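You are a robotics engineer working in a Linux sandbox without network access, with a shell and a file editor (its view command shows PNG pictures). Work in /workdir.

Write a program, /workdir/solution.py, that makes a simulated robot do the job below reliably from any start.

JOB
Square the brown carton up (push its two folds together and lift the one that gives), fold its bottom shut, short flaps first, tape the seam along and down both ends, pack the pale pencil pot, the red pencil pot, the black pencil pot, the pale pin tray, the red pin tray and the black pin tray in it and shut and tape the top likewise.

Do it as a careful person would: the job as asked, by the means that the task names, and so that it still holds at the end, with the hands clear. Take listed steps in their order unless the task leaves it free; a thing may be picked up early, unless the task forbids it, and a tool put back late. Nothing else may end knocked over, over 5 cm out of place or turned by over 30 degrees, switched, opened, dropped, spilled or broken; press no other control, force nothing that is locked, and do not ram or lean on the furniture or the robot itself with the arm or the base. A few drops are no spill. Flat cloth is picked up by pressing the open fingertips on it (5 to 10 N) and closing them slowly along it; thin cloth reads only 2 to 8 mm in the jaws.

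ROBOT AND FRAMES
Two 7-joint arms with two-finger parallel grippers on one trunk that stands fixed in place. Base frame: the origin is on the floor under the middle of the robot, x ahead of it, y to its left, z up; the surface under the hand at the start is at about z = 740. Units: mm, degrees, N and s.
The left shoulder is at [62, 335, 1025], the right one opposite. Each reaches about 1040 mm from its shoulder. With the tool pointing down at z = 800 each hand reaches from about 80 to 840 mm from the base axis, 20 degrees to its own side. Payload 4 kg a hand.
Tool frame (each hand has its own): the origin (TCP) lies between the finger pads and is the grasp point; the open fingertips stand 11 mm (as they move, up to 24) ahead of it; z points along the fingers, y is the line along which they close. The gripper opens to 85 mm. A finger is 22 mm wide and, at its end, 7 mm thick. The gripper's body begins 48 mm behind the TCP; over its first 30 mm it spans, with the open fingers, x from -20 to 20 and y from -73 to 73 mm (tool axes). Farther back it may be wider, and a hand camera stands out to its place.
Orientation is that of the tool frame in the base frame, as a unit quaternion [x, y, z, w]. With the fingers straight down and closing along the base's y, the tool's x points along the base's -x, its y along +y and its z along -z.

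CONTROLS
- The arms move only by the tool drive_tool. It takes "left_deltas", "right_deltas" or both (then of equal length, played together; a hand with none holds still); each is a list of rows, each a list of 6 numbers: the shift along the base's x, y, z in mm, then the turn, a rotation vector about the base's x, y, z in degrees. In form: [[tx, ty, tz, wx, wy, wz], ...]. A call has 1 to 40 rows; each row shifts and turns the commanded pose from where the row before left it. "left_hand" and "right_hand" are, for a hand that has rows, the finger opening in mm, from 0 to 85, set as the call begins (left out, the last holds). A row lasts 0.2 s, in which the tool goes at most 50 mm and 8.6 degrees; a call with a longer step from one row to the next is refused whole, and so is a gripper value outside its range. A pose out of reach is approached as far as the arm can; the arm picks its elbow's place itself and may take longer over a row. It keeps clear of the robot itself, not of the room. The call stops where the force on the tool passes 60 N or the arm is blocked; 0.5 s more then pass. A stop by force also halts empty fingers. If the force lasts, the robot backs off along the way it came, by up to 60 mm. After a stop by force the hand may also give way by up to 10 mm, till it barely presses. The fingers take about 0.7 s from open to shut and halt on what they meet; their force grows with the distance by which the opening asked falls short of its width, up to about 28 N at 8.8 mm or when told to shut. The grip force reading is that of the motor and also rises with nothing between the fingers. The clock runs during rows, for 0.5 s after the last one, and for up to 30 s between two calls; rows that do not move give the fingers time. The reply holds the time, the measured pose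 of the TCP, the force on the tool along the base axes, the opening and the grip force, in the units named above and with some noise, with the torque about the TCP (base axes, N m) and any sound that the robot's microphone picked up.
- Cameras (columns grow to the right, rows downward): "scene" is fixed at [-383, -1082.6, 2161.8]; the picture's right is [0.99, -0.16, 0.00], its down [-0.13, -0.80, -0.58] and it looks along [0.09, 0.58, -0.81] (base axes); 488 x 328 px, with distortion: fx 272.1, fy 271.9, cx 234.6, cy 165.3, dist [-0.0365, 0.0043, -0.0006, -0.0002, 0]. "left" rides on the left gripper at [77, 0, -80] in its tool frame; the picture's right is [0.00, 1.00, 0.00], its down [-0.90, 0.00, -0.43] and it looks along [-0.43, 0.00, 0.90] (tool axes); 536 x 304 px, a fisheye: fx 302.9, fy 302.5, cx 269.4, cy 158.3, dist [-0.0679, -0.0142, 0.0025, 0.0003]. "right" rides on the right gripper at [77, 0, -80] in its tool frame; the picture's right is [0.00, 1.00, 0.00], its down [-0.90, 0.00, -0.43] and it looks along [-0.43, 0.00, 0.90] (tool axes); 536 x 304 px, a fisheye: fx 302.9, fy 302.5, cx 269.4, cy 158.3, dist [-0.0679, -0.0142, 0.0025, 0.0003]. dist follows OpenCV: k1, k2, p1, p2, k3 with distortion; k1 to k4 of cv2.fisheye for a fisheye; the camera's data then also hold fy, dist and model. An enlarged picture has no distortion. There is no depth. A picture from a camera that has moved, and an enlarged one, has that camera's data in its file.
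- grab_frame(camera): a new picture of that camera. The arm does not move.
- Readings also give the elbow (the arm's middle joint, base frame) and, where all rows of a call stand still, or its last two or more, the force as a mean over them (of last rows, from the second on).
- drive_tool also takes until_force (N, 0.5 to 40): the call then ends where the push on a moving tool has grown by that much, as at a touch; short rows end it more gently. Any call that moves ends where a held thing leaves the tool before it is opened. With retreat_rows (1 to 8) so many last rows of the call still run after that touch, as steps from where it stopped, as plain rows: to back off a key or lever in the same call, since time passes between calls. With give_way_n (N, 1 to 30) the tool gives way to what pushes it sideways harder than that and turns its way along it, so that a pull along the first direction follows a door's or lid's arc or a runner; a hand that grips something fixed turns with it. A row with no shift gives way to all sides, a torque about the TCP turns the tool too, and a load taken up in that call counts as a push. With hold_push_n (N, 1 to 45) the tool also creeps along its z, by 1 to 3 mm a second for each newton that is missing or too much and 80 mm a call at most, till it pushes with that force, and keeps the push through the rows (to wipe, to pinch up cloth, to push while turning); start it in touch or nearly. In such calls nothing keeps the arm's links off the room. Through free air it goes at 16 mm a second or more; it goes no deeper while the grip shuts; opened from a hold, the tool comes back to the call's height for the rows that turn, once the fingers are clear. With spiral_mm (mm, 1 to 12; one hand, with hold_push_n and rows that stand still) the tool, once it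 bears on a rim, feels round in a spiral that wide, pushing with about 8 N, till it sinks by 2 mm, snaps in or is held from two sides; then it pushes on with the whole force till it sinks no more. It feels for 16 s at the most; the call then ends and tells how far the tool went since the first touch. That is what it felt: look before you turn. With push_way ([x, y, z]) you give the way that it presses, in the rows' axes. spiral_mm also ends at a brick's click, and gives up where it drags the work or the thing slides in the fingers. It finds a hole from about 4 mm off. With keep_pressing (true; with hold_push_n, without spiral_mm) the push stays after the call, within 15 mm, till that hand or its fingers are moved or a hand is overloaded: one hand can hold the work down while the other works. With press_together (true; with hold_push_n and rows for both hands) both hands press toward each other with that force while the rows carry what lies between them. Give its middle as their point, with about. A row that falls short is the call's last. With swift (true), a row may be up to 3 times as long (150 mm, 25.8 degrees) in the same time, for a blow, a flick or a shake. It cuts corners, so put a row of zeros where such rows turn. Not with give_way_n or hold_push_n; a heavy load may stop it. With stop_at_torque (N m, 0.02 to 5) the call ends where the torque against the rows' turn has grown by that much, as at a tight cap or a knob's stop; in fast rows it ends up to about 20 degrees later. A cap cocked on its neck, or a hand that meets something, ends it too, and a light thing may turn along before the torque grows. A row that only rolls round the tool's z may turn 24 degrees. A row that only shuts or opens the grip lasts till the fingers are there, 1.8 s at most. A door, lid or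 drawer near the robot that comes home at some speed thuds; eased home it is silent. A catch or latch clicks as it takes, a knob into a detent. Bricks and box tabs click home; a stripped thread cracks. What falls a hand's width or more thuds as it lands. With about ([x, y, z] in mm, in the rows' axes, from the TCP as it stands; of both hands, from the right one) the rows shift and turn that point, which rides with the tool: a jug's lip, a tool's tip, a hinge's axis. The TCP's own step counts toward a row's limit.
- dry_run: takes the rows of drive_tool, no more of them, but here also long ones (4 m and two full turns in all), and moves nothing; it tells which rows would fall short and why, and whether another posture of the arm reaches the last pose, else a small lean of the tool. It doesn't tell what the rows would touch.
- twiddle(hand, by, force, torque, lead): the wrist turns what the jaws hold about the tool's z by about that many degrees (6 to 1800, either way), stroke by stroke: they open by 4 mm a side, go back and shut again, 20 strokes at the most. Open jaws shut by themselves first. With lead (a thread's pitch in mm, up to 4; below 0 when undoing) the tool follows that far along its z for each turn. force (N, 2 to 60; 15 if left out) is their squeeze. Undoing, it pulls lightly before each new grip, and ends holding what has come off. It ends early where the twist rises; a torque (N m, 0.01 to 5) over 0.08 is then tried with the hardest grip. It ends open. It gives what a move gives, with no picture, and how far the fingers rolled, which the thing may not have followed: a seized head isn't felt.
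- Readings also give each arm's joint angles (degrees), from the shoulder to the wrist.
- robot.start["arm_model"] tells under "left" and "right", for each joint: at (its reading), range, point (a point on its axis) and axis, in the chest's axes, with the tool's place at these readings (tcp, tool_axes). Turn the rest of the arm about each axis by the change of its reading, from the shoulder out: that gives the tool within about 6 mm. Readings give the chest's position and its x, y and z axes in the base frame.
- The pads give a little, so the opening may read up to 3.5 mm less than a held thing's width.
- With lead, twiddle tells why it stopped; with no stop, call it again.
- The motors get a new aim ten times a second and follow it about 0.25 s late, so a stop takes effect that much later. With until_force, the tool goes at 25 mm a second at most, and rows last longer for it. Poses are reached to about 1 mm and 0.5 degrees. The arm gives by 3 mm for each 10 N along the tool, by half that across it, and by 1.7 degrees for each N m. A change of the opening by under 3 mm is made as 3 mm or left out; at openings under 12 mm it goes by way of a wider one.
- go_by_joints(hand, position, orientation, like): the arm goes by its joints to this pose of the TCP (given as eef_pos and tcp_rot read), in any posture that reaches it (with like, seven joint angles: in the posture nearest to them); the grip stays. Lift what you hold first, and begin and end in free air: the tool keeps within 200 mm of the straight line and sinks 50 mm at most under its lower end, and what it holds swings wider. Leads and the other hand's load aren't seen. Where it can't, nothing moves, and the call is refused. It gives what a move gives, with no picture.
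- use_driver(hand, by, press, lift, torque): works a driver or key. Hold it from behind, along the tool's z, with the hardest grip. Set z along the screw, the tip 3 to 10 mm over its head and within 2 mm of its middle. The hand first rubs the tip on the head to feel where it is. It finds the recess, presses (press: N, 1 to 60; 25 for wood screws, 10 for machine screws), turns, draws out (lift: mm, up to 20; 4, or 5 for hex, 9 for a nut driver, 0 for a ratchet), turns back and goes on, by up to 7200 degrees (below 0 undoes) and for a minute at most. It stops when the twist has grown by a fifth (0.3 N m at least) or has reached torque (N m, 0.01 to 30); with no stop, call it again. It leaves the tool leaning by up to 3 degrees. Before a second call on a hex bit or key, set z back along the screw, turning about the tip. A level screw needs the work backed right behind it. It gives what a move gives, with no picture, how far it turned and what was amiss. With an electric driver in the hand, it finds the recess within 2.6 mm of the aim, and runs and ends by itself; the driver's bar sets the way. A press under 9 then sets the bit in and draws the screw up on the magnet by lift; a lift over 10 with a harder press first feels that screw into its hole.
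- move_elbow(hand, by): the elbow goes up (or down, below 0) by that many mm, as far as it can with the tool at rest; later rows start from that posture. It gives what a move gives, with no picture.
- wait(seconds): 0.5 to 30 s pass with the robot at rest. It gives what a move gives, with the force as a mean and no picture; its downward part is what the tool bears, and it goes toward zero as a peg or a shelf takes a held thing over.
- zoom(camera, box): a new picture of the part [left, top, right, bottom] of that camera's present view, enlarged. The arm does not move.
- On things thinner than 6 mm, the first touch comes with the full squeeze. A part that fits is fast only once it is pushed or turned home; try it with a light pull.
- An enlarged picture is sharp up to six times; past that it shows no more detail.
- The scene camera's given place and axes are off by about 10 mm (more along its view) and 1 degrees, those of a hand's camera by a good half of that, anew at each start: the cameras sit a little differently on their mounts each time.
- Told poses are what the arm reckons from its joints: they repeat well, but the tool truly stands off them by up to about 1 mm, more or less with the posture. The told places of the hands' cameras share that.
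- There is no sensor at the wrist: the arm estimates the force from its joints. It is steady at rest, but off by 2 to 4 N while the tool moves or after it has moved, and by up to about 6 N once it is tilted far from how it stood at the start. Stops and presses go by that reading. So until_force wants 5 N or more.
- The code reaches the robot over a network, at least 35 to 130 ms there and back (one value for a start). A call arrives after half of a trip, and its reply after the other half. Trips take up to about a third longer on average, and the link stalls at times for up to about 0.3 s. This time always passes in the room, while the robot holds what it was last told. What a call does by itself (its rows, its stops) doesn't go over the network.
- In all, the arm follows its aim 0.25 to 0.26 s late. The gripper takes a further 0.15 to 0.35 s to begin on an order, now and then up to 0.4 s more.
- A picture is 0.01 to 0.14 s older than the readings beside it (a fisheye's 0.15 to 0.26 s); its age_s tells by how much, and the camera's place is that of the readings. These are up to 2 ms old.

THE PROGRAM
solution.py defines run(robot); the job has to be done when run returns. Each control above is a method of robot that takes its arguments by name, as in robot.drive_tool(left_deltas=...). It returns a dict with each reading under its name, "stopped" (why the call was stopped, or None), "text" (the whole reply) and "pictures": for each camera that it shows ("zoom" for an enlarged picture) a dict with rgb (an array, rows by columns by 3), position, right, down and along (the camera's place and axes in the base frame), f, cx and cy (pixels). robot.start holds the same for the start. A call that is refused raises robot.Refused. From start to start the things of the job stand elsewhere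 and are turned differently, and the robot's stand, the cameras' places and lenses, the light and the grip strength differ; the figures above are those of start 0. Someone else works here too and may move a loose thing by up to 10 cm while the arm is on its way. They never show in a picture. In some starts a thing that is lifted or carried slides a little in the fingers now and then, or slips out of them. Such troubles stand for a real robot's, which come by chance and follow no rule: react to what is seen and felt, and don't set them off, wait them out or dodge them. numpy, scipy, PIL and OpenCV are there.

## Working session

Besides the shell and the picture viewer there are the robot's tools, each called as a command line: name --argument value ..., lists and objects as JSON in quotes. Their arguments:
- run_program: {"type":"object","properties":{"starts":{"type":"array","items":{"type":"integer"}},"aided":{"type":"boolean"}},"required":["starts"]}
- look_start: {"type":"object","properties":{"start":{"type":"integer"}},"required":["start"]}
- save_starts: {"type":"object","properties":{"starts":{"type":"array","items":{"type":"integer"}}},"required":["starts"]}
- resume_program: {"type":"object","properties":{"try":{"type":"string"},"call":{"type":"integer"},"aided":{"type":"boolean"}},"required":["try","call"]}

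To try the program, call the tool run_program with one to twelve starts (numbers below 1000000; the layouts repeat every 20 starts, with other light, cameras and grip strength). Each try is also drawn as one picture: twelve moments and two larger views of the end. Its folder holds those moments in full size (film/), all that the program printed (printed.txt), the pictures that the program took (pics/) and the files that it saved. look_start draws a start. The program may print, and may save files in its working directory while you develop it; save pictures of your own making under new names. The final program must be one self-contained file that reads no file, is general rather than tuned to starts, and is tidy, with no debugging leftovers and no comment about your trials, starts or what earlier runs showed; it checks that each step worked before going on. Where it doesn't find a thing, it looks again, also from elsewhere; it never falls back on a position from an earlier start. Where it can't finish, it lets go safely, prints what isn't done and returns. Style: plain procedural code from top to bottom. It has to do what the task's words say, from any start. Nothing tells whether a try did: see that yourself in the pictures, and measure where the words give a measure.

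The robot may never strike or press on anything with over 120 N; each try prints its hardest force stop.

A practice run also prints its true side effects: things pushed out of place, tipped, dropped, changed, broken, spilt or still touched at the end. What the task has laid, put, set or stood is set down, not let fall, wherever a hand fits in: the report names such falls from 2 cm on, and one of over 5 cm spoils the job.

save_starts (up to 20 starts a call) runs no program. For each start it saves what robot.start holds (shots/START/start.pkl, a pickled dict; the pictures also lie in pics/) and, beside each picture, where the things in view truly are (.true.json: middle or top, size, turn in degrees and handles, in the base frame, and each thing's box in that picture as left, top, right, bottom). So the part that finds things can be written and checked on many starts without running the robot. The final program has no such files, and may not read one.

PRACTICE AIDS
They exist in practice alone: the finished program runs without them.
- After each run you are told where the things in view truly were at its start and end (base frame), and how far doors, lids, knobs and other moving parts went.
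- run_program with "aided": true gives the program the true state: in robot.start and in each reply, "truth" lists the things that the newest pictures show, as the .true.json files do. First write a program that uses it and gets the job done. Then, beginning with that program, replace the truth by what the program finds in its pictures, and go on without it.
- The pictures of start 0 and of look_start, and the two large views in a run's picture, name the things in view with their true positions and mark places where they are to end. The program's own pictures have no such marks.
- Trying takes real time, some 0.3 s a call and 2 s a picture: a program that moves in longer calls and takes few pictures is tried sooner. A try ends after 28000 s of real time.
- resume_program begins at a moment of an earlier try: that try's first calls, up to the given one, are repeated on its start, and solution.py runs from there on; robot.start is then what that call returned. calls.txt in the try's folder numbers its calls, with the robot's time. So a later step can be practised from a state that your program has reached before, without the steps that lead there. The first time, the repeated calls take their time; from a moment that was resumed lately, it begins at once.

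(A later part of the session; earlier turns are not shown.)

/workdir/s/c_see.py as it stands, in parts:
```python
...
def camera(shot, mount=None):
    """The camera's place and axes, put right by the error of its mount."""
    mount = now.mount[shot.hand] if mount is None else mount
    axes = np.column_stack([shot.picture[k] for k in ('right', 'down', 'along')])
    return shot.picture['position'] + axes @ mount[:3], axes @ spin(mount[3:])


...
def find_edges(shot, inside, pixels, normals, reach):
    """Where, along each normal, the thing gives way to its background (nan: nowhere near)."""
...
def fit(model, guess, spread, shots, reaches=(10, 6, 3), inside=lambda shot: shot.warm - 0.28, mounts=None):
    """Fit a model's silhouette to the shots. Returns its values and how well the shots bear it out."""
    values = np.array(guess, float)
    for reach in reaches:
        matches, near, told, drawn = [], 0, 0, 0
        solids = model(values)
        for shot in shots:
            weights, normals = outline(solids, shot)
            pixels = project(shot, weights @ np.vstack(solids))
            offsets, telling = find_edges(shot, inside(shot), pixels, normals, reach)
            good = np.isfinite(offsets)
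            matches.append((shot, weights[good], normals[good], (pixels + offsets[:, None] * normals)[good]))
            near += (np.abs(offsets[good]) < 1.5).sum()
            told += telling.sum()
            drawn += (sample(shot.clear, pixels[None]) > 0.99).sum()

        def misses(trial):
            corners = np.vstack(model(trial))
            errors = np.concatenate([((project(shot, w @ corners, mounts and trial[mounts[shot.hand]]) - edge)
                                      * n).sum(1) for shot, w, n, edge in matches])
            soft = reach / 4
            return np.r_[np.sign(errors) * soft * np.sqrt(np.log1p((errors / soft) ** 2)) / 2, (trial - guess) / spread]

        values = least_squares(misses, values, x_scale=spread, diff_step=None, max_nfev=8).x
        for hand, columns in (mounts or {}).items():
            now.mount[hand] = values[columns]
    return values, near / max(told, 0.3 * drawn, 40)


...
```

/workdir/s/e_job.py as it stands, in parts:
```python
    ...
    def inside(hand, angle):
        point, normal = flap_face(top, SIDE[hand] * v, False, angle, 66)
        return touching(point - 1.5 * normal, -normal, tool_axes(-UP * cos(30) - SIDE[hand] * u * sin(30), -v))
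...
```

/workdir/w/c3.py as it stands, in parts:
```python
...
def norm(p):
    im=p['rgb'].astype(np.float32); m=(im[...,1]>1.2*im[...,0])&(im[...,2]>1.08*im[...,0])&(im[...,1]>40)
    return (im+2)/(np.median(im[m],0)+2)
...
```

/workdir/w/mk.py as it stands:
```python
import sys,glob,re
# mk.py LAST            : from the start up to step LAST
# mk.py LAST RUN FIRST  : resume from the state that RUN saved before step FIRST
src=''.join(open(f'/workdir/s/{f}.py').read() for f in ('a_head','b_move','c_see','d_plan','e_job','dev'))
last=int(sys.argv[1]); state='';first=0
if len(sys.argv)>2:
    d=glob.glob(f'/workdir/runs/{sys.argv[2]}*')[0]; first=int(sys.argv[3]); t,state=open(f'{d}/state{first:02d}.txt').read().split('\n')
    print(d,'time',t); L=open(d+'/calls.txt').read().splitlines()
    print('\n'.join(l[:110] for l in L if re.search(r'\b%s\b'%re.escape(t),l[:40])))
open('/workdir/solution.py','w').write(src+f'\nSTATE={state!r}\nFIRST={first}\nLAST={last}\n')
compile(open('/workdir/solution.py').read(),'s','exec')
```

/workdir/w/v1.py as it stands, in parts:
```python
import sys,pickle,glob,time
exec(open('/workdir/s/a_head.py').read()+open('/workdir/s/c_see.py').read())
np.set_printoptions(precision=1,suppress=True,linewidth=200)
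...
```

```bash
cd /workdir; cat s/e_job.py
```

```text
# ---------------------------------------------------------------- looking

def shoot(hand):
    picture = now.robot.grab_frame(camera=hand)['pictures'][hand]
    return read_picture(hand, picture, [(pose_of(h), gap_of(h)) for h in HANDS])


def shoot_from(views):
    """A shot from each of the hands' poses."""
    travel({hand: poses for hand, poses in views.items()}, {hand: 85 for hand in views})
    shots = []
    for poses in zip(*views.values()):
        move({hand: [pose] for hand, pose in zip(views, poses)}, rest=1, give=40)
        shots += [shoot(hand) for hand in views]
    return shots


def survey():
    """Find the table and all the things on it, and calibrate the cameras on them."""
    views = {}
    for hand, middle in (('left', 120), ('right', -380)):
        out = -SIDE[hand]
        views[hand] = [view_pose((x, middle + out * y, z), (to_x, middle + out * to_y, TABLE), -heading(-out * roll)[0])
                       for x, y, z, to_x, to_y, roll in ((420, -60, 1170, 480, 40, 70), (470, 0, 1340, 490, 0, 0),
                                                         (440, 60, 1170, 480, -80, -80), (460, 0, 1170, 420, -70, 0))]
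    shots = shoot_from(views)
    regions = {'flat carton': ((470, -260, -90), 280, 45), 'tape gun': ((480, -550, 0), 280, 75),
               'leaflet': ((740, -240, -90), 280, 36)}
    regions.update({name: ((480, 140, 0), 400, 45 if size is POT else 90) for name, size in ITEMS.items()})
    now.places = {name: search(name, shots, np.array(region[0], float), *region[1:])[0] for name, region in regions.items()}
    calibrate(shots)
    found = {name: locate(name, shots, *region, trusted=False) for name, region in regions.items()}
    now.places = {name: place for name, (place, sure) in found.items()}
    calibrate(shots)
    now.table_edges = table_edges(shots)
    for name, (place, sure) in found.items():
        if sure < (0.4 if name == 'leaflet' else SURE):
            look_at(name, HANDS if name in ('flat carton', 'leaflet') else ['left' if place[1] > -200 else 'right'])
    now.gun_home = now.places['tape gun']


def views_of(place, hands, offsets):
    """Each hand's view of a place from its own side; offsets are outward, away from the robot, and up."""
    u, v = heading(place[2] if len(place) > 3 else -90)
    middle = np.array([*place[:2], TABLE + 60])
    return {hand: [view_pose(middle + SIDE[hand] * out * u + away * v + up * UP, middle - 25 * v, -v)
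                   for out, away, up in offsets] for hand in hands}


def look_at(name, hands=HANDS, from_here=False):
    """Find a thing afresh, from further places if need be. Returns how far it was from where it was thought to be."""
    expected = now.places[name]
    rounds = [[(210, -30, 400)], [(170, -90, 520), (260, 40, 460)]]
    for offsets in [None] * from_here + rounds:
        shots = shoot_from(views_of(expected, hands, offsets)) if offsets else [shoot(hand) for hand in hands]
        place, sure = locate(name, shots, expected, 250 if offsets is rounds[-1] else 130,
                             180 if name == 'tape gun' and offsets else 90 if name in ITEMS else 45)
        report(name, place, sure, shots)
        if sure >= SURE:
            now.places[name] = place
            moved = np.linalg.norm((place - expected)[:3] * [1, 1, 2])
            return moved if offsets is None or not from_here else np.inf
    raise Failed(f'the {name} is not to be found')


def come_near(name, plan, gap):
    """Bring the hands to the start of the paths that plan gives, till the thing is seen to be still in place."""
    for _ in range(4):
        paths = plan()
        travel(paths, {hand: gap for hand in paths}, 1020 if name in ITEMS else 1090)
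        if look_at(name, list(paths), from_here=True) < 12:
            return
    raise Failed(f'the {name} does not stay in one place')


def become(name, goal_name, place):
    """The carton has been given a new attitude: see that it has it."""
    del now.places[name]
    now.places[goal_name] = place
    look_at(goal_name)


# ---------------------------------------------------------------- the tape gun

def grip_gun(slant):
    grip = gun_grip(slant)

    def path():
        pose = on_lying_gun(now.places['tape gun'], grip)
        return [shifted(pose, 30 * UP - 80 * pose[1][:, 2]), shifted(pose, 40 * UP), pose]
    come_near('tape gun', lambda: {'right': path()}, 45)
    move({'right': path()[1:]}, step=15, rest=1)
    set_fingers('right', 0)
    if not 16 < gap_of('right') < 27:
        raise Failed("the fingers missed the tape gun's handle")
    now.held, now.grip = 'tape gun', grip


def release_gun(place):
    now.held, now.places['tape gun'] = None, place
    set_fingers('right', 45)
    move({'right': [shifted(now.aim['right'], 70 * UP)]}, step=20)


def slide_gun(goal):
    """Slide the gun along the table, if it is not there yet."""
    for _ in range(3):
        if np.linalg.norm((now.places['tape gun'] - goal) * [1, 1, 3]) < 15:
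            return
        grip_gun(0)
        move({'right': [on_lying_gun(place, now.grip) for place in between(now.places['tape gun'], goal)]}, step=12, swing=4, rest=1)
        release_gun(goal)
        look_at('tape gun', ['right'], from_here=True)
    raise Failed('the tape gun does not go where it should')


def check_grip():
    """See how the gun sits in the fingers, by the red hub of its roll."""
    (position, rotation), shot = pose_of('right'), shoot('right')

    def grip_at(change):
        return now.grip[0] + change[:3], spin(change[3:]) @ now.grip[1]

    def hub(change):
        grip = grip_at(change)
        return [position + (drum(*HUB[:2], 37.5, HUB[2:]) - grip[0]) @ grip[1] @ rotation.T]
    change, sure = fit(hub, np.zeros(6), np.array([10, 1, 8, 1.5, 10, 1.5]), [shot], (45, 25, 10, 4, 3),
                       lambda shot: np.minimum(0.42 - shot.yellow, shot.warm - 0.9))
    report('grip', change, sure, [shot], hub(change))
    if sure < 0.5 or gap_of('right') < 16:
        raise Failed('the tape gun has turned in the fingers')
    now.grip = grip_at(change)


def put_gun_down():
    place = now.places['tape gun']
    travel({'right': [shifted(on_lying_gun(place, now.grip), rise * UP) for rise in (110, 0)]}, height=1200)
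    check_grip()
    pose = on_lying_gun(place, now.grip)
    move({'right': [shifted(pose, 15 * UP)]}, step=20)
    move({'right': [shifted(pose, -UP)]}, step=4, rest=1)
    release_gun(place)
    look_at('tape gun', ['right'], from_here=True)


# ---------------------------------------------------------------- squaring and turning the carton

def drag_flat_carton(goal):
    """Slide the flat carton with two fingertips pressed on its near flaps."""
    def pose(place, height):
        u, v = heading(place[2])
        return touching(np.array([*place[:2], TABLE + height]) + 60 * u - 85 * v, UP, tool_axes(-UP, v), 85)
    come_near('flat carton', lambda: {'right': [pose(now.places['flat carton'], 200), pose(goal, 3)]}, 85)
    start = now.places['flat carton']
    move({'right': [pose(start, 25)]})
    move({'right': [pose(start, 3)] + [pose(place, 3) for place in between(start, goal)] + [pose(goal, 25)]}, step=5, swing=2)
    now.places['flat carton'] = goal
    look_at('flat carton')


def square_up():
    """Push the folds together till the walls rise, bend them well past square, and let them come back."""
    def poses(angles, apart=0, rise=0):
        return {hand: [shifted(squaring_pose(hand, now.places['flat carton'], angle, apart), rise * UP) for angle in angles]
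                for hand in HANDS}

    def approach():
        for _ in range(2):
            goal = squaring_place()
            if np.array_equal(goal, now.places['flat carton']):
                break
            drag_flat_carton(goal)
        return {hand: poses([2], 16, 150)[hand] + way for hand, way in poses([2, 80, 135]).items()}
    come_near('flat carton', approach, 50)
    move(poses([2], 16, 20))
    move(poses([2], 16), step=10, rest=1)
    move(poses([2]), step=3, give=15)
    move(poses(np.arange(4, 136, 2.5)), rest=4, give=15)
    move(poses(np.arange(132, 84, -2.5)), rest=1, give=15)
    move(poses([85], 40), step=8)
    flat = now.places['flat carton']
    lying = carton_at(*flat[:2] + 18 * heading(flat[2])[0][:2], flat[2])
    lying[3] = 12
    become('flat carton', 'lying carton', lying)


def carry(name, goal_name, goal):
    """Take the carton between both hands to goal."""
    def paths():
        ends = name, now.places[name], goal_name, goal
        return {hand: carrying_path(hand, *ends, styles[hand]) for hand in HANDS}

    def approach():
        planes = obstacles(others(name))
        styles.update({hand: carrying_style(hand, name, now.places[name], goal_name, goal, planes)[0] for hand in HANDS})
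        return {hand: [shifted(path[0], 130 * UP)] + path for hand, path in paths().items()}
    styles = {}
    travel(approach(), {hand: 50 for hand in HANDS})
    for first, last, step in ((0, 1, 30), (1, 2, 6), (2, 10, 18), (10, 11, 5), (11, 12, 6)):
        move({hand: path[first:last] for hand, path in paths().items()}, step=step, swing=5, give=12)
    become(name, goal_name, goal)


def stand_bottom_up():
    carry('lying carton', 'inverted carton', work_place('lying carton', 'inverted carton', taping_reach))


def stand_upright():
    goal = work_place('inverted carton', 'upright carton', packing_reach)
    carry('inverted carton', 'lying carton', resting_place(goal))
    carry('lying carton', 'upright carton', goal)


def slide_to_taping_place():
    name = 'upright carton'
    goal = work_place(name, name, taping_reach)
    carry(name, name, np.r_[goal[:3], now.places[name][3:]])


# ---------------------------------------------------------------- the flaps

def fold_flaps(name):
    """Fold the short flaps in and hold them, then fold the long flaps over them."""
    top, u, v = top_of(name)
    angles = dict(zip(('left', 'right', 'near', 'far'), now.places[name][4:8]))
    edge_on, leaning, upright = (tool_axes(-UP * cos(35) + u * sin(35), -u), tool_axes(-UP * cos(35) + u * sin(35), v),
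                                 tool_axes(-UP, v))

    def short(hand, angle, stand_off=0):
        point, normal = flap_face(top + 36 * v, SIDE[hand] * u, True, angle,
                                  np.interp(angle, [40, 90], [64, 42 if hand == 'left' else 64]))
        point = point + normal * (1.5 + stand_off)
        return touching(point, normal, edge_on) if hand == 'left' else touching(point, normal, upright, 85, 1)

    def long(hand, angle):
        out = SIDE[hand] * v
        point, _ = flap_face(top + (-68 if hand == 'left' else 45) * u, out, False, angle, FLAP - np.interp(angle, [0, 30, 70], [3, 2.5, 0]))
        point = point + 1.5 * abs(sin(angle)) * UP + np.interp(angle, [0, 60, 90], [3, 3, 18]) * out
        return touching(point, UP, leaning) if hand == 'left' else touching(point, UP, upright, 85)

    def fold_long(hand, start):
        over = shifted(long(hand, start), 25 * UP)
        move({hand: [raised(now.aim[hand], over[0][2]), over]}, step=25)
        move({hand: [long(hand, start)]}, step=5)
        move({hand: [long(hand, angle) for angle in np.linspace(start, 91, 18)]}, step=8, give=12)
    begin = min(angles['left'], angles['right'], 0)
    travel({hand: [shifted(short(hand, begin, 22), 70 * UP), short(hand, 95), long(hand, 0), long(hand, 91)] for hand in HANDS},
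           {'left': 0, 'right': 85})
    move({hand: [short(hand, begin, 22)] for hand in HANDS}, step=25)
    move({hand: [short(hand, angle) for angle in np.linspace(begin - 5, 95, 16)] for hand in HANDS}, step=8, give=12)
    fold_long('left', angles['near'])
    fold_long('right', angles['far'])
    move({hand: [shifted(now.aim[hand], 90 * UP)] for hand in HANDS}, step=12)
    now.places[name][4:8] = 88, 88, 50, 50
    look_at(name)


def spread_long_flaps():
    """Bend both long flaps outward, so that a hand gets down between them."""
    name = 'upright carton'
    top, u, v = top_of(name)

    def inside(hand, angle):
        point, normal = flap_face(top, SIDE[hand] * v, False, angle, 66)
        return touching(point - 1.5 * normal, -normal, tool_axes(-UP * cos(30) - SIDE[hand] * u * sin(30), -v))
    travel({hand: [shifted(inside(hand, 22), 70 * UP), inside(hand, -65)] for hand in HANDS}, {hand: 0 for hand in HANDS})
    move({hand: [inside(hand, 22)] for hand in HANDS}, step=15)
    move({hand: [inside(hand, angle) for angle in np.linspace(15, -65, 14)] for hand in HANDS}, step=8, rest=2, give=12)
    move({hand: [inside(hand, -30), inside(hand, 0), shifted(inside(hand, 0), 60 * UP)] for hand in HANDS}, step=12)
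    now.places[name][6:8] = -20
    look_at(name)


# ---------------------------------------------------------------- taping

def tape_seam(name):
    """One strip: up the right end, along the seam and down the left end, where it is torn off."""
    top, u, v = top_of(name)

    def on_wall(end, height, pitch, force=8):
        return rolling_pose(top + end * 111.5 * u + height * UP, end * u, u, pitch, now.grip, force)

    def on_top(along, pitch, force=8):
        return rolling_pose(top + along * u + 1.5 * UP, UP, u, pitch, now.grip, force)

    def on_edge(end, angle, pitch):
        normal = end * u * cos(angle) + UP * sin(angle)
        return rolling_pose(top + end * 107.5 * u - 2.5 * UP + 4 * normal, normal, u, pitch, now.grip)

    def roll(poses):
        now.heard = ''
        move({'right': poses}, step=5, swing=4, give=20)
        report('roll', None, 'rip' in now.heard, [])

    grip_gun(50)
    move({'right': [shifted(now.aim['right'], 60 * UP)]}, step=10)
    travel({'right': [shifted(on_wall(1, 0, 115), 70 * u + 40 * UP), on_wall(1, -55, 122), on_top(0, 118), on_top(0, 40),
                      on_wall(-1, 0, 35), on_wall(-1, -55, 35)]}, height=1200)
    check_grip()
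    straddle = touching(top - 60 * u + 1.5 * UP, UP, tool_axes(-UP * cos(35) + u * sin(35), UP), 85)
    steady = touching(top - 60 * u + 62 * v + 1.5 * UP, UP, tool_axes(0.9 * u - 0.55 * v - UP, v))
    travel({'left': [shifted(straddle, 90 * UP), straddle, shifted(straddle, 40 * UP), shifted(steady, 40 * UP), steady]}, {'left': 85})
    move({'left': [shifted(straddle, 10 * UP)]}, step=10)
    move({'left': [shifted(straddle, -17 * UP)]}, step=4, give=25)
    move({'right': [shifted(on_wall(1, -55, 122), 35 * u)]}, step=25)
    move({'right': [on_wall(1, -55, 122)]}, step=4, rest=1, give=20)
    roll([on_wall(1, -4, 122)] + [on_edge(1, angle, 120) for angle in range(0, 91, 15)] + [on_top(105, 118), on_top(0, 118)])
    move({'left': [shifted(straddle, 40 * UP)]}, step=10)
    move({'left': [shifted(steady, 40 * UP), shifted(steady, 8 * UP)]}, {'left': 0}, step=20)
    move({'left': [shifted(steady, -17 * UP)]}, step=4, give=25)
    move({'right': [on_top(0, pitch, 3) for pitch in np.linspace(118, 40, 12)]}, give=20)
    check_grip()
    roll([on_top(0, 40), on_top(-105, 38)])
    roll([on_edge(-1, angle, 36) for angle in range(90, -1, -15)] + [on_wall(-1, -4, 35), on_wall(-1, -55, 35)])
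    now.heard = ''
    move({'right': [shifted(now.aim['right'], -95 * u + 20 * UP)]}, step=8, give=20)
    report('snap', None, 'snap' in now.heard, [])
    move({'left': [shifted(steady, 40 * UP)]}, step=10)
    move({'left': [shifted(steady, 200 * UP + [0, 150, 0])]})
    put_gun_down()
    now.places[name][4:8] = 90
    look_at(name)


# ---------------------------------------------------------------- packing

def pack(name):
    choice = []

    def approach():
        choice[:] = packing_choice(name)
        return {choice[0]: packing_path(name, now.places[name], choice[1])}
    come_near(name, approach, 24)
    hand, path = choice[0], packing_path(name, now.places[name], choice[1])
    move({hand: [shifted(path[1], 35 * UP)]})
    move({hand: path[1:2]}, step=10, rest=1)
    set_fingers(hand, 0)
    if not 2 < gap_of(hand) < 9:
        raise Failed(f'the fingers missed the {name}')
    now.held = name
    move({hand: path[2:5]}, step=30, rest=1)
    move({hand: [shifted(path[5], 15 * UP)]}, step=15)
    move({hand: path[5:]}, step=4, rest=1)
    report('put', None, gap_of(hand), [])
    now.held = None
    del now.places[name]
    set_fingers(hand, 15)
    move({hand: [shifted(path[5], 25 * UP)]}, step=8)
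    move({hand: path[4:5]}, step=25)
    look_at('upright carton')


# ---------------------------------------------------------------- the job

def begin(robot):
    now.robot, now.last, now.held, now.heard = robot, robot.start, None, ''
    now.aim = {hand: pose_of(hand) for hand in HANDS}
    now.mount = {hand: np.zeros(6) for hand in HANDS}
    now.table_colour = {}
    read_arms(robot.start)


STEPS = [('find the things', survey),
         ('make room for the carton', lambda: slide_gun(parking_place())),
         ('square the carton up', square_up),
         ('stand it bottom up', stand_bottom_up),
         ('fold its bottom shut', lambda: fold_flaps('inverted carton')),
         ('tape its bottom', lambda: tape_seam('inverted carton')),
         ('stand it upright', stand_upright),
         ('open its top', spread_long_flaps),
         *[(f'pack the {name}', lambda name=name: pack(name)) for name in ITEMS],
         ('bring it within reach of the tape gun', slide_to_taping_place),
         ('fold its top shut', lambda: fold_flaps('upright carton')),
         ('tape its top', lambda: tape_seam('upright carton')),
         ('put the tape gun back', lambda: slide_gun(now.gun_home))]
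```

```bash
cd /workdir; ls runs/036_start3 runs/036_start3/pics | head -80; cat runs/036_start3/printed.txt; cat w/mont.py; cat w/pr.sh; cat w/film.py
```

```text
runs/036_start3:
calls.txt
film
film.png
pics
printed.txt
solution.py
state01.txt
state02.txt
v001.pkl
v001_tape_gun.png
v002.pkl
v002_tape_gun.png
v003.pkl
v003_flat_carton.png
v004.pkl
v004_flat_carton.png
v005.pkl
v005_flat_carton.png
v006.pkl
v006_flat_carton.png
v007.pkl
v007_flat_carton.png
v008.pkl
v008_flat_carton.png
v009.pkl
v009_flat_carton.png
v010.pkl
v010_flat_carton.png

runs/036_start3/pics:
000_left.json
000_left.png
000_right.json
000_right.png
000_scene.json
000_scene.png
006_left.json
006_left.png
007_right.json
007_right.png
009_left.json
009_left.png
010_right.json
010_right.png
013_left.json
013_left.png
014_right.json
014_right.png
016_left.json
016_left.png
017_right.json
017_right.png
021_right.json
021_right.png
029_right.json
029_right.png
033_left.json
033_left.png
034_right.json
034_right.png
039_left.json
039_left.png
040_right.json
040_right.png
044_left.json
044_left.png
045_right.json
045_right.png
050_left.json
050_left.png
051_right.json
051_right.png
055_left.json
055_left.png
056_right.json
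056_right.png
061_left.json
061_left.png
062_right.json
0 find the things t 0.0
1 make room for the carton t 18.9
  38 tape gun [ 391.4 -571.    10.2] 0.90 err [-0.6  0.   0.2]
  49 tape gun [ 391.6 -608.3   10.6] 0.91 err [-0.4 -0.3  0.6]
2 square the carton up t 49.0
  56 flat carton [ 375.  -233.6  -90.9] 0.58 
  62 flat carton [ 374.4 -233.3  -89.6] 0.81 
  68 flat carton [ 372.6 -233.7  -89.4] 0.56 
  75 flat carton [ 374.1 -233.   -89.6] 0.84 
  80 flat carton [ 373.  -233.9  -89.5] 0.56 
  87 flat carton [ 374.5 -233.4  -89.6] 0.88 
  93 flat carton [ 372.3 -233.2  -89.5] 0.53 
  100 flat carton [ 374.7 -233.4  -89.7] 0.81 
  File "solution.py", line 1241, in run
    try: step()
         ~~~~^^
  File "solution.py", line 997, in square_up
    come_near('flat carton', approach, 50)
    ~~~~~~~~~^^^^^^^^^^^^^^^^^^^^^^^^^^^^^
  File "solution.py", line 896, in come_near
    raise Failed(f'the {name} does not stay in one place')
<run_path>.Failed: the flat carton does not stay in one place

time: 99.7
left_eef_pos: [311.6, -70.5, 1106.8]
left_tcp_rot: [0.946, 0.055, 0.219, 0.233]
left_force: [-1.9, -1.7, -1.7]
left_mean force: [-1.93, -1.67, -1.73]
left_wrist_torque: [-0.16, -0.39, 0.19]
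left_finger_gap: 85.1
left_grasp_force: 0.1
left_joint angles: [31.9, 0.2, -34.5, 106.9, 21.8, 39.9, -85.8]
left_elbow: [62.1, 337.1, 1446.0]
right_eef_pos: [309.7, -390.7, 1107.2]
right_tcp_rot: [0.946, -0.053, 0.221, -0.233]
right_force: [-0.2, -0.6, -1.0]
right_mean force: [-0.25, -0.67, -1.08]
right_wrist_torque: [0.29, -0.32, -0.16]
right_finger_gap: 85.1
right_grasp_force: 0.2
right_joint angles: [-16.6, -15.0, 32.4, 117.7, -30.2, 77.9, 48.7]
right_elbow: [-43.0, -305.9, 1432.0]
left joints allow a turn about the tool's z of: [260.0, -90.0]
right joints allow a turn about the tool's z of: [230.0, -260.0]
chest position: [-0.1, 0.1, 1024.8]
chest axes: [[1.0, 0.0, 0.0], [0.0, 1.0, 0.0]
import sys, cv2, numpy as np
def mont(files, cols, out, scale=1.0, labels=None):
    ims=[cv2.imread(f) if isinstance(f,str) else f for f in files]
    ims=[cv2.resize(i,None,fx=scale,fy=scale,interpolation=cv2.INTER_CUBIC if scale>1 else cv2.INTER_AREA) for i in ims]
    h=max(i.shape[0] for i in ims); w=max(i.shape[1] for i in ims)
    rows=(len(ims)+cols-1)//cols
    M=np.zeros((rows*h,cols*w,3),np.uint8)
    for k,i in enumerate(ims):
        y,x=(k//cols)*h,(k%cols)*w
        M[y:y+i.shape[0],x:x+i.shape[1]]=i
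        lab=labels[k] if labels else (files[k].split('/')[-1][:-4] if isinstance(files[k],str) else str(k))
        cv2.putText(M,lab,(x+3,y+14),0,0.45,(0,0,0),3); cv2.putText(M,lab,(x+3,y+14),0,0.45,(0,255,255),1)
    cv2.imwrite(out,M)
if __name__=='__main__':
    mont(sys.argv[4:],int(sys.argv[2]),sys.argv[1],float(sys.argv[3]))
#!/bin/bash
f=$(ls -d /workdir/runs/* | tail -1); [ -n "$RUN" ] && f=$(ls -d /workdir/runs/$RUN*)
sed 's/ stopped None//; s/ leftT=[^ ]*//; s/ rightT=[^ ]*//; s/ backW=[^ ]*//; s/ rightW=[^ ]*//; s/array//g' $f/printed.txt | cut -c1-${1:-170}
import cv2,glob,numpy as np,sys,os
run=os.environ.get('RUN') and glob.glob('/workdir/runs/'+os.environ['RUN']+'*')[0] or sorted(glob.glob('/workdir/runs/*'))[-1]
fs=sorted(glob.glob(run+'/film/*.png'))
if len(sys.argv)>1: fs=[fs[int(i)] for i in sys.argv[1:]]
ims=[cv2.resize(cv2.imread(f)[160:380,390:610],None,fx=1.6,fy=1.6,interpolation=cv2.INTER_CUBIC) for f in fs]
for i,f in zip(ims,fs): cv2.putText(i,f.split('/')[-1],(2,12),0,0.5,(0,255,255))
while len(ims)%4: ims.append(ims[0]*0)
cv2.imwrite('/workdir/w/m.png',np.vstack([np.hstack(ims[i:i+4]) for i in range(0,len(ims),4)]))
```

```bash
cd /workdir; python3 w/mont.py w/m.png 1 1.3 runs/036_start3/v003_flat_carton.png runs/036_start3/v004_flat_carton.png
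```

```text
(no output)
```

View /workdir/w/m.png

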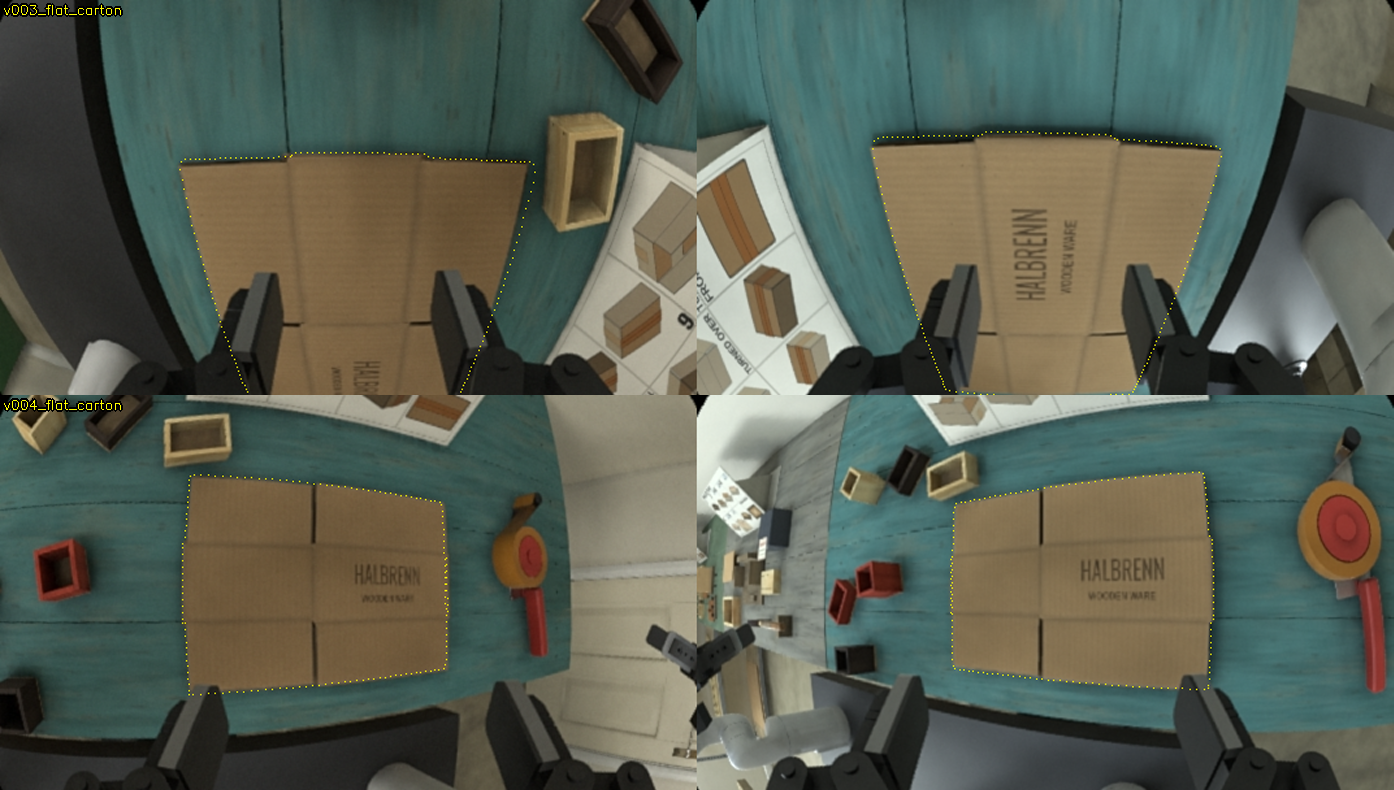

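```bash
cd /workdir; python3 - <<'E'
import re
p='s/c_see.py'; s=open(p).read()
s=s.replace("""            offsets, telling = find_edges(shot, inside(shot), pixels, normals, reach)
""","""            closeness = max(1, 500 / np.linalg.norm(np.vstack(solids).mean(0) - camera(shot)[0]))
            offsets, telling = find_edges(shot, inside(shot), pixels, normals, round(reach * closeness))
""").replace("near += (np.abs(offsets[good]) < 1.5).sum()","near += (np.abs(offsets[good]) < 1.5 * closeness).sum()")
open(p,'w').write(s)
p='s/e_job.py'; s=open(p).read()
s=s.replace("(45, 25, 10, 4, 3)","(16, 9, 4, 2)")
open(p,'w').write(s)
E
python3 w/mk.py 6 036 2
```

```text
/workdir/runs/036_start3 time 49.0
23 49.0 s drive_tool
```

resume_program --try "036" --call 23 --aided true

```text
refused: try: one of 034_start8, 034_start4, 034_start2, 034_start9, 034_start7, 034_start3, 034_start0, 035_start16, 035_start13, 035_start10, 035_start18, 036_start3
```

resume_program --try "036_start3" --call 23 --aided true

```text
start 3: the program ran to its end; ended at 163 s after 36 calls; force stops 0; side effects: carton right bottom is still touched; picture: runs/037_start3/film.png
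truly, at the start (base frame, mm): brown carton middle [373.0, -155.0, 742.0], turned -90.0 degrees; pale pencil pot middle [572.0, 179.0, 775.0], turned -32.0 degrees; brown carton inside top [331.0, -155.0, 823.0], turned -90.0 degrees; red pencil pot middle [383.0, 103.0, 775.0], turned -168.0 degrees; black pencil pot middle [235.0, 185.0, 775.0], turned 3.0 degrees; pale pin tray middle [545.0, -47.0, 757.0], turned -80.0 degrees; red pin tray middle [345.0, 256.0, 757.0], turned 152.0 degrees; black pin tray middle [581.0, 64.0, 757.0], turned 144.0 degrees; leaflet middle [707.0, -235.0, 873.0], turned -90.0 degrees; brown carton front top flap middle [462.0, -155.0, 742.0], turned to 0.0 degrees (shut 90.0, open 0.0); brown carton left top flap middle [458.0, -125.0, 748.0], turned to 0.0 degrees (shut 90.0, open 0.0); brown carton back top flap middle [462.0, -315.0, 751.0], turned to 0.0 degrees (shut 90.0, open 0.0); brown carton left wall middle [373.0, -125.0, 748.0], turned to 2.0 degrees (shut 90.0, open 0.0); brown carton back wall middle [373.0, -315.0, 751.0], turned to 178.0 degrees (shut 90.0, open 0.0); brown carton left bottom flap middle [288.0, -125.0, 748.0], turned to 0.0 degrees (shut 90.0, open 0.0); brown carton front bottom flap middle [284.0, -155.0, 742.0], turned to 0.0 degrees (shut 90.0, open 0.0)
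truly, at the end (base frame, mm): brown carton middle [355.0, -283.0, 869.0], turned -56.0 degrees; pale pencil pot middle [572.0, 179.0, 775.0], turned -32.0 degrees; brown carton inside top [423.0, -237.0, 911.0], turned -56.0 degrees; red pencil pot middle [383.0, 103.0, 775.0], turned -168.0 degrees; black pencil pot middle [235.0, 185.0, 775.0], turned 3.0 degrees; pale pin tray middle [545.0, -47.0, 757.0], turned -80.0 degrees; red pin tray middle [345.0, 256.0, 757.0], turned 152.0 degrees; black pin tray middle [581.0, 64.0, 757.0], turned 144.0 degrees; brown carton right bottom flap middle [498.0, -364.0, 953.0], turned to 8.3 degrees (shut 90.0, open 0.0); brown carton left bottom flap middle [375.0, -185.0, 954.0], turned to 1.4 degrees (shut 90.0, open 0.0); brown carton back bottom flap middle [519.0, -270.0, 958.0], turned to -2.2 degrees (shut 90.0, open 0.0); brown carton right wall middle [499.0, -370.0, 869.0], turned to 59.4 degrees (shut 90.0, open 0.0); brown carton left wall middle [375.0, -184.0, 869.0], turned to 59.4 degrees (shut 90.0, open 0.0); brown carton back wall middle [518.0, -271.0, 869.0], turned to 120.6 degrees (shut 90.0, open 0.0); brown carton front bottom flap middle [355.0, -283.0, 958.0], turned to 0.0 degrees (shut 90.0, open 0.0); brown carton right top flap middle [498.0, -370.0, 784.0], turned to -0.1 degrees (shut 90.0, open 0.0)
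truly, parts that move: brown carton front top flap turns from 90 (shut) to 0 (open) degrees: 0 at the start, 0 to 2.9 on the way, 2.9 at the end; brown carton left top flap turns from 90 (shut) to 0 (open) degrees: 0 at the start, -1.3 to 0 on the way, -1.1 at the end; brown carton back top flap turns from 90 (shut) to 0 (open) degrees: 0 at the start, 0 to 0 on the way, 0 at the end; brown carton left wall turns from 90 (shut) to 0 (open) degrees: 2 at the start, 2 to 134 on the way, 59.4 at the end; brown carton back wall turns from 90 (shut) to 0 (open) degrees: 178 at the start, 46 to 178 on the way, 120.6 at the end; brown carton left bottom flap turns from 90 (shut) to 0 (open) degrees: 0 at the start, 0 to 1.4 on the way, 1.4 at the end; brown carton front bottom flap turns from 90 (shut) to 0 (open) degrees: 0 at the start, 0 to 0 on the way, 0 at the end; brown carton back bottom flap turns from 90 (shut) to 0 (open) degrees: 0 at the start, -2.2 to 0 on the way, -2.2 at the end
2 square the carton up t 49.0
  55 flat carton [ 375.1 -233.3  -91. ] 0.65 
  87 lying carton [ 375 -252  -91   14   -1    1  -17    0    0    0    0    1] 0.94 err [ 0.8  0.4 -1. ] bb=0 rb=-0 lb=0 bt=0 lt=0 rt=-0 lw=76
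3 stand it bottom up t 86.9
  137 inverted carton [ 439 -277  -56   30    2    3    0    1   -2    2    2    0] 0.95 err [ 1.2 -0.9  0. ] lb=1 fb=0 rb=1 bb=0 lt=-1 lw=59
4 fold its bottom shut t 136.9
  File "solution.py", line 1191, in <lambda>
    ('fold its bottom shut', lambda: fold_flaps('inverted carton')),
                                     ~~~~~~~~~~^^^^^^^^^^^^^^^^^^^
  File "solution.py", line 1073, in fold_flaps
    move({hand: [short(hand, begin, 22)] for hand in HANDS}, step=25)
    ~~~~^^^^^^^^^^^^^^^^^^^^^^^^^^^^^^^^^^^^^^^^^^^^^^^^^^^^^^^^^^^^^
  File "solution.py", line 251, in move
    raise Failed(f'the {hand} hand did not get where it should')
<run_path>.Failed: the right hand did not get where it should

time: 163.1
left_eef_pos: [381.3, -124.6, 997.6]
left_tcp_rot: [0.45, 0.842, -0.142, 0.262]
left_force: [-1.9, -1.3, -1.0]
left_wrist_torque: [-0.2, -0.27, 0.02]
left_finger_gap: 0.0
left_grasp_force: 14.0
left_joint angles: [22.8, 21.8, -41.2, 106.4, -144.0, -25.3, -29.9]
left_elbow: [203.2, 277.0, 1417.0]
right_eef_pos: [524.3, -335.2, 997.7]
right_tcp_rot: [0.957, 0.291, 0.013, 0.006]
right_force: [3.0, -3.7, 15.1]
right_wrist_torque: [-0.01, -0.38, 0.07]
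right_finger_gap: 85.1
right_grasp_force: 0.0
right_joint angles: [-0.2, 22.3, 0.7, 87.5, -0.1, 68.5, 34.6]
right_elbow: [219.9, -336.1, 1414.0]
left joints allow a turn about the tool's z of: [230.0, -170.0]
right joints allow a turn about the tool's z of: [260.0, -200.0]
chest position: [-0.3, 0.2, 1024.8]
chest axes: [[1.0, 0.0, 0.0002], [0.0, 1.0, -0.0001], [-0.0002, 0.0001, 1.0]]
```

```bash
cd /workdir; python3 w/film.py; ls w/*.py; cat runs/037_start3/calls.txt | tail -40
```

```text
w/box.py
w/c1.py
w/c2.py
w/c3.py
w/e1.py
w/e10.py
w/e11.py
w/e12.py
w/e13.py
w/e14.py
w/e15.py
w/e16.py
w/e17.py
w/e18.py
w/e19.py
w/e2.py
w/e3.py
w/e4.py
w/e5.py
w/e6.py
w/e7.py
w/e8.py
w/e9.py
w/film.py
w/gun.py
w/k1.py
w/k2.py
w/kin.py
w/lay.py
w/lib0.py
w/lib1.py
w/mk.py
w/mm.py
w/mont.py
w/p1.py
w/t1.py
w/t2.py
w/t3.py
w/t4.py
w/v1.py
w/v2.py
w/vis.py
20 43.1 s drive_tool
21 44.9 s drive_tool
22 47.6 s drive_tool
23 49.0 s drive_tool
24 50.9 s drive_tool
25 55.2 s drive_tool
26 55.3 s grab_frame
27 55.5 s grab_frame
28 57.6 s drive_tool
29 59.0 s drive_tool
30 60.8 s drive_tool
31 69.5 s drive_tool
32 73.5 s drive_tool
33 78.3 s drive_tool
34 80.1 s drive_tool
35 82.5 s drive_tool
36 85.9 s drive_tool
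37 86.9 s drive_tool
38 87.0 s grab_frame
39 87.2 s grab_frame
40 95.3 s drive_tool
41 104.5 s go_by_joints
42 108.7 s drive_tool
43 110.3 s drive_tool
44 113.7 s drive_tool
45 119.4 s drive_tool
46 123.4 s drive_tool
47 124.8 s drive_tool
48 126.7 s drive_tool
49 128.6 s drive_tool
50 131.7 s go_by_joints
51 135.9 s drive_tool
52 136.9 s drive_tool
53 137.0 s grab_frame
54 137.2 s grab_frame
55 138.3 s drive_tool
56 149.3 s go_by_joints
57 160.2 s go_by_joints
58 161.9 s drive_tool
59 163.1 s drive_tool
```

View /workdir/w/m.png

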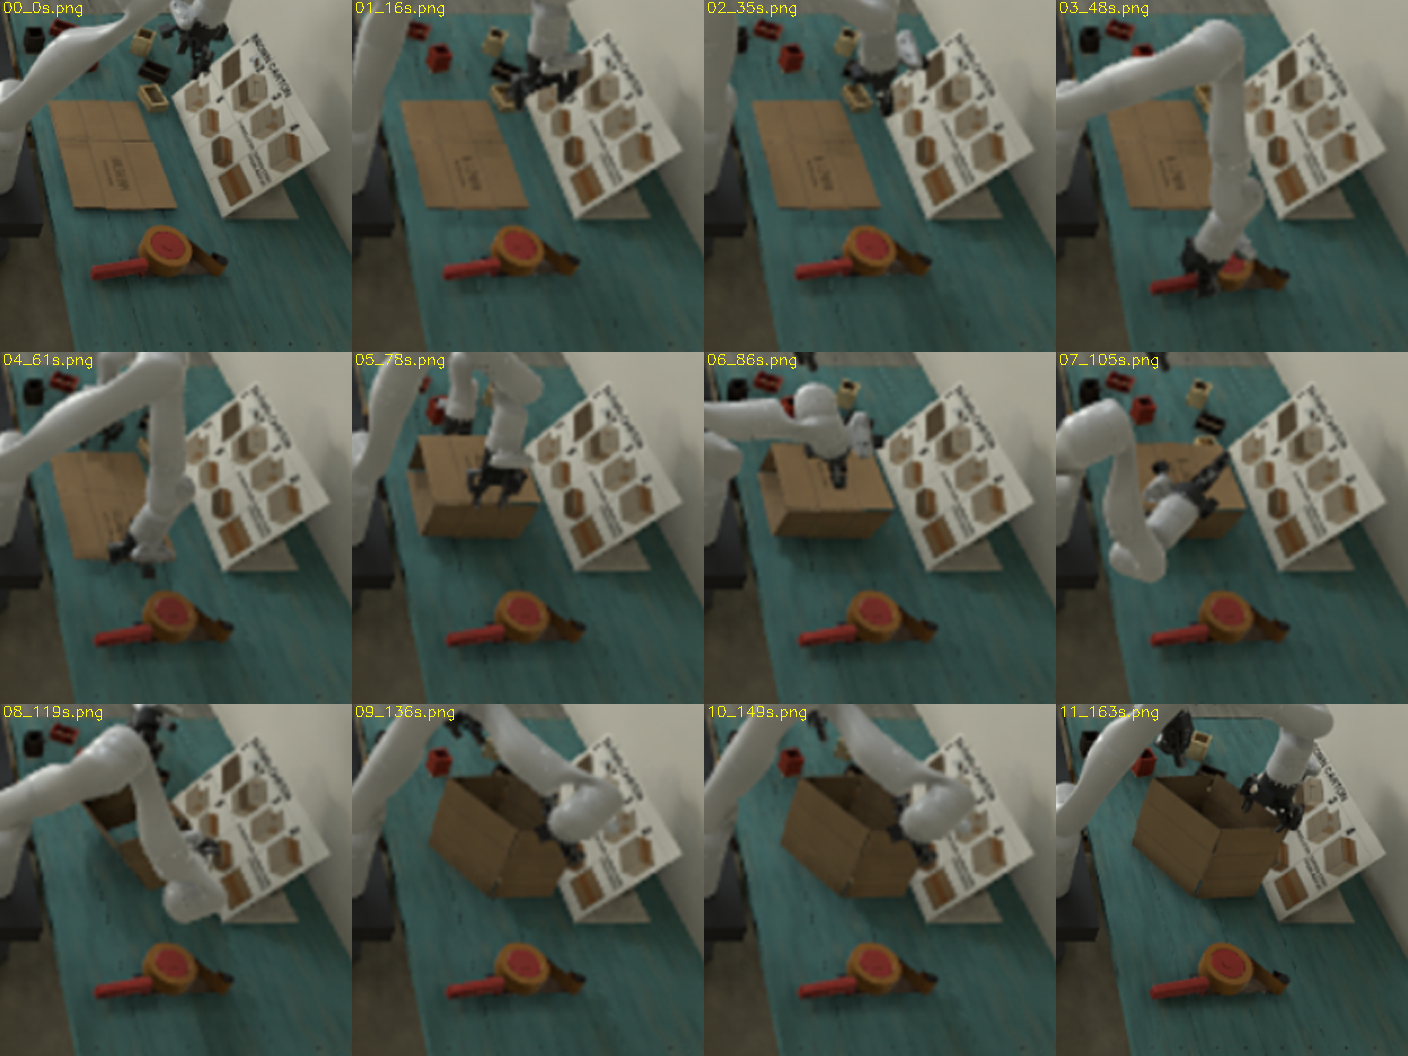

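```bash
cd /workdir; for i in 5 6 7; do echo "--- e$i"; cat w/e$i.py | cut -c1-220; done | head -150
```

```text
--- e5
def run(robot):
    init(robot); load_arms(robot.start)
    c = truth()['carton']; yaw = c['yaw']
    u = np.array([cosd(yaw), sind(yaw), 0]); v = np.cross(UP, u)
    O = np.array(c['centre'])-110*u; O[2] = 740
    C = O+190*u+80*UP
    def P(a, b, z): return O+a*u+b*v+z*UP
    def tip(p, R, off=(-11,0,22.3)): return (p-R@np.array(off,float), R)
    def RL(t): return frame_zx(-UP*cosd(t)+u*sind(t), -u)
    def RR(t): return frame_zx(-UP*cosd(t)-u*sind(t), u)
    def tipat(h): p, R = pose(h); q = p+R@np.array([-11,0,22.3])-O; return np.array([q@u, q@v, q[2]])
    def rep(tag): print(tag, tipat('left'), tipat('right'), force('left'), force('right')); snap(tag, C, 230)
    def poses(t):
        s = np.interp(t, [2,10,25,60], [10,8,3,1])
        B = 220+np.interp(t, [10,70], [0,80])
        beta = max(0, t-82)*47/53
        tl = np.interp(t, [15,80,100], [6,15,28]); tr = np.interp(t, [30,80,135], [10,-15,0])
        over = np.interp(t, [25,60], [0,12])
        w = t-beta
        L = tip(P(B-220*cosd(beta)+s-3*sind(w),0,2.5+220*sind(beta)), RL(tl))
        Rr = tip(P(B+160*cosd(w)-s+3*sind(w),0,3.1+160*sind(w)), RR(tr), (-11,0,22.3-over))
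        return L, Rr
    def arc(t0, t1):
        ps = [poses(t) for t in np.linspace(t0, t1, int(abs(t1-t0)/3)+2)]
        go(left=[p[0] for p in ps], right=[p[1] for p in ps], hold=1)
    enter('left', [tip(P(-12,0,250),RL(6))]+[poses(t)[0] for t in (2,80,135)])
    enter('right', [tip(P(392,0,250),RR(10))]+[poses(t)[1] for t in (2,80,135)])
    go(left=tip(P(-12,0,15),RL(6)), right=tip(P(392,0,15),RR(10)), lg=50, rg=50, hold=2)
    go(left=tip(P(-12,0,2.5),RL(6)), right=tip(P(392,0,8.7),RR(10)), hold=2)
    go(left=tip(P(10,0,2.5),RL(6)), right=tip(P(370,0,8.7),RR(10)), step=3, hold=1)
    t0 = 2
    for t1 in (40, 82, 100, 120, 135, 138):
        arc(t0, t1); rep(f'arc{t1}'); t0 = t1
    wait(20); rep('held')
    for t1 in (120, 100, 85, 70, 60):
        arc(t0, t1); rep(f'back{t1}'); t0 = t1
--- e6
def run(robot):
    init(robot); load_arms(robot.start)
    u = np.array([0,-1.,0]); v = np.cross(UP, u)
    O = np.array([373,-45,740.])
    C = O+190*u+80*UP
    c0 = np.array([375,-252.,740+81]); M0 = np.column_stack([u,UP,-v])
    c1 = c0.copy(); c1[2] = 740+129; c1[1] = -235
    F = flip_frames(c0, M0, c1, -90)
    def pp(h, f, gap, up=0): return pinch_pose(h, f[0]+up*UP, f[1], 20, 58, gap, (15,0), 10)
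    ways = {h: [pp(h, f, -4) for f in F] for h in HANDS}
    for h in HANDS:
        enter(h, [pp(h, F[0], 50, 60), pp(h, F[0], 30)]+ways[h])
    go(**{h: pp(h, F[0], 30) for h in HANDS}); snap('near', C)
    for gap in (10,4,0,-4):
        go(**{h: pp(h, F[0], gap) for h in HANDS}, step=8, hold=2); show(f'gap{gap}'); snap('pinch', C)
    go(**{h: ways[h][:5] for h in HANDS}, step=20, ang=5); show('mid'); snap('mid', C)
    go(**{h: ways[h][5:-1] for h in HANDS}, step=20, ang=5); show('end'); snap('end', C)
    go(**{h: ways[h][-1:] for h in HANDS}, step=8, hold=2); show('down'); snap('down', C)
    go(**{h: [pp(h, F[-1], 15), pp(h, F[-1], 60, 20)] for h in HANDS}, step=8); show('free'); snap('free', C)
    for t in S.pic['truth']: 
        if 'carton' in t['name']: print({k: t[k] for k in t if k in ('name','centre','pivot','now','top')})
--- e7
def run(robot):
    init(robot); load_arms(robot.start)
    u = np.array([cosd(-92),sind(-92),0]); v = np.cross(UP, u)
    T = np.array([374,-235.5,917.])
    def P(a, b, z): return T+a*u+b*v+z*UP
    (pl, Rl), (pr, Rr) = pose('left'), pose('right')
    go(left=[(pl-60*u+20*UP,Rl),(pl-100*u+250*UP,Rl)], right=[(pr+60*u+20*UP,Rr),(pr+100*u+250*UP,Rr)], lg=0, rg=0)
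    def RH(sg, t): return frame_zx(-UP*cosd(t)-sg*u*sind(t), v)
    def fl(h, b, r=66, gap=0):
        sg = -1 if h == 'left' else 1
        p = P(sg*(110-r*sind(b)+(3+gap)*cosd(b)), 0, -4+r*cosd(b)+(3+gap)*sind(b))
        R = RH(sg, np.interp(b,[0,90,140],[35,25,15]))
        return tip_pose(p, R, (0,7*np.sign(R[:,1]@(-sg*u))*np.interp(b,[40,80],[1,-1]),24))
    for h in HANDS:
        sg = -1 if h == 'left' else 1
        enter(h, [tip_pose(P(sg*170,0,200), RH(sg,35), (0,0,24)), fl(h,0), fl(h,90)])
    go(**{h: [fl(h,0,110,25), fl(h,0,66,25), fl(h,0,66,6)] for h in HANDS}, hold=3); snap('near', T, 200)
    F0 = {h: force(h) for h in HANDS}
    def arc(b0, b1):
        go2(**{h: [fl(h,b) for b in np.linspace(b0,b1,int(abs(b1-b0)/8)+2)] for h in HANDS}, hold=3)
        print(b1, [(force(h)-F0[h]) for h in HANDS], [pose(h)[0]-S.cmd[h][0] for h in HANDS]); state('   live')
    b0 = 0
    for b in (20,40,60,80,95):
        arc(b0, b); b0 = b
    snap('b95', T, 200)
    for b in (80,60,40,20):
        arc(b0, b); b0 = b
    snap('b20', T, 200)
    for b in (95,120):
        arc(b0, b); b0 = b
    snap('b120', T, 200)
    arc(120, 20); snap('b20', T, 200)
```

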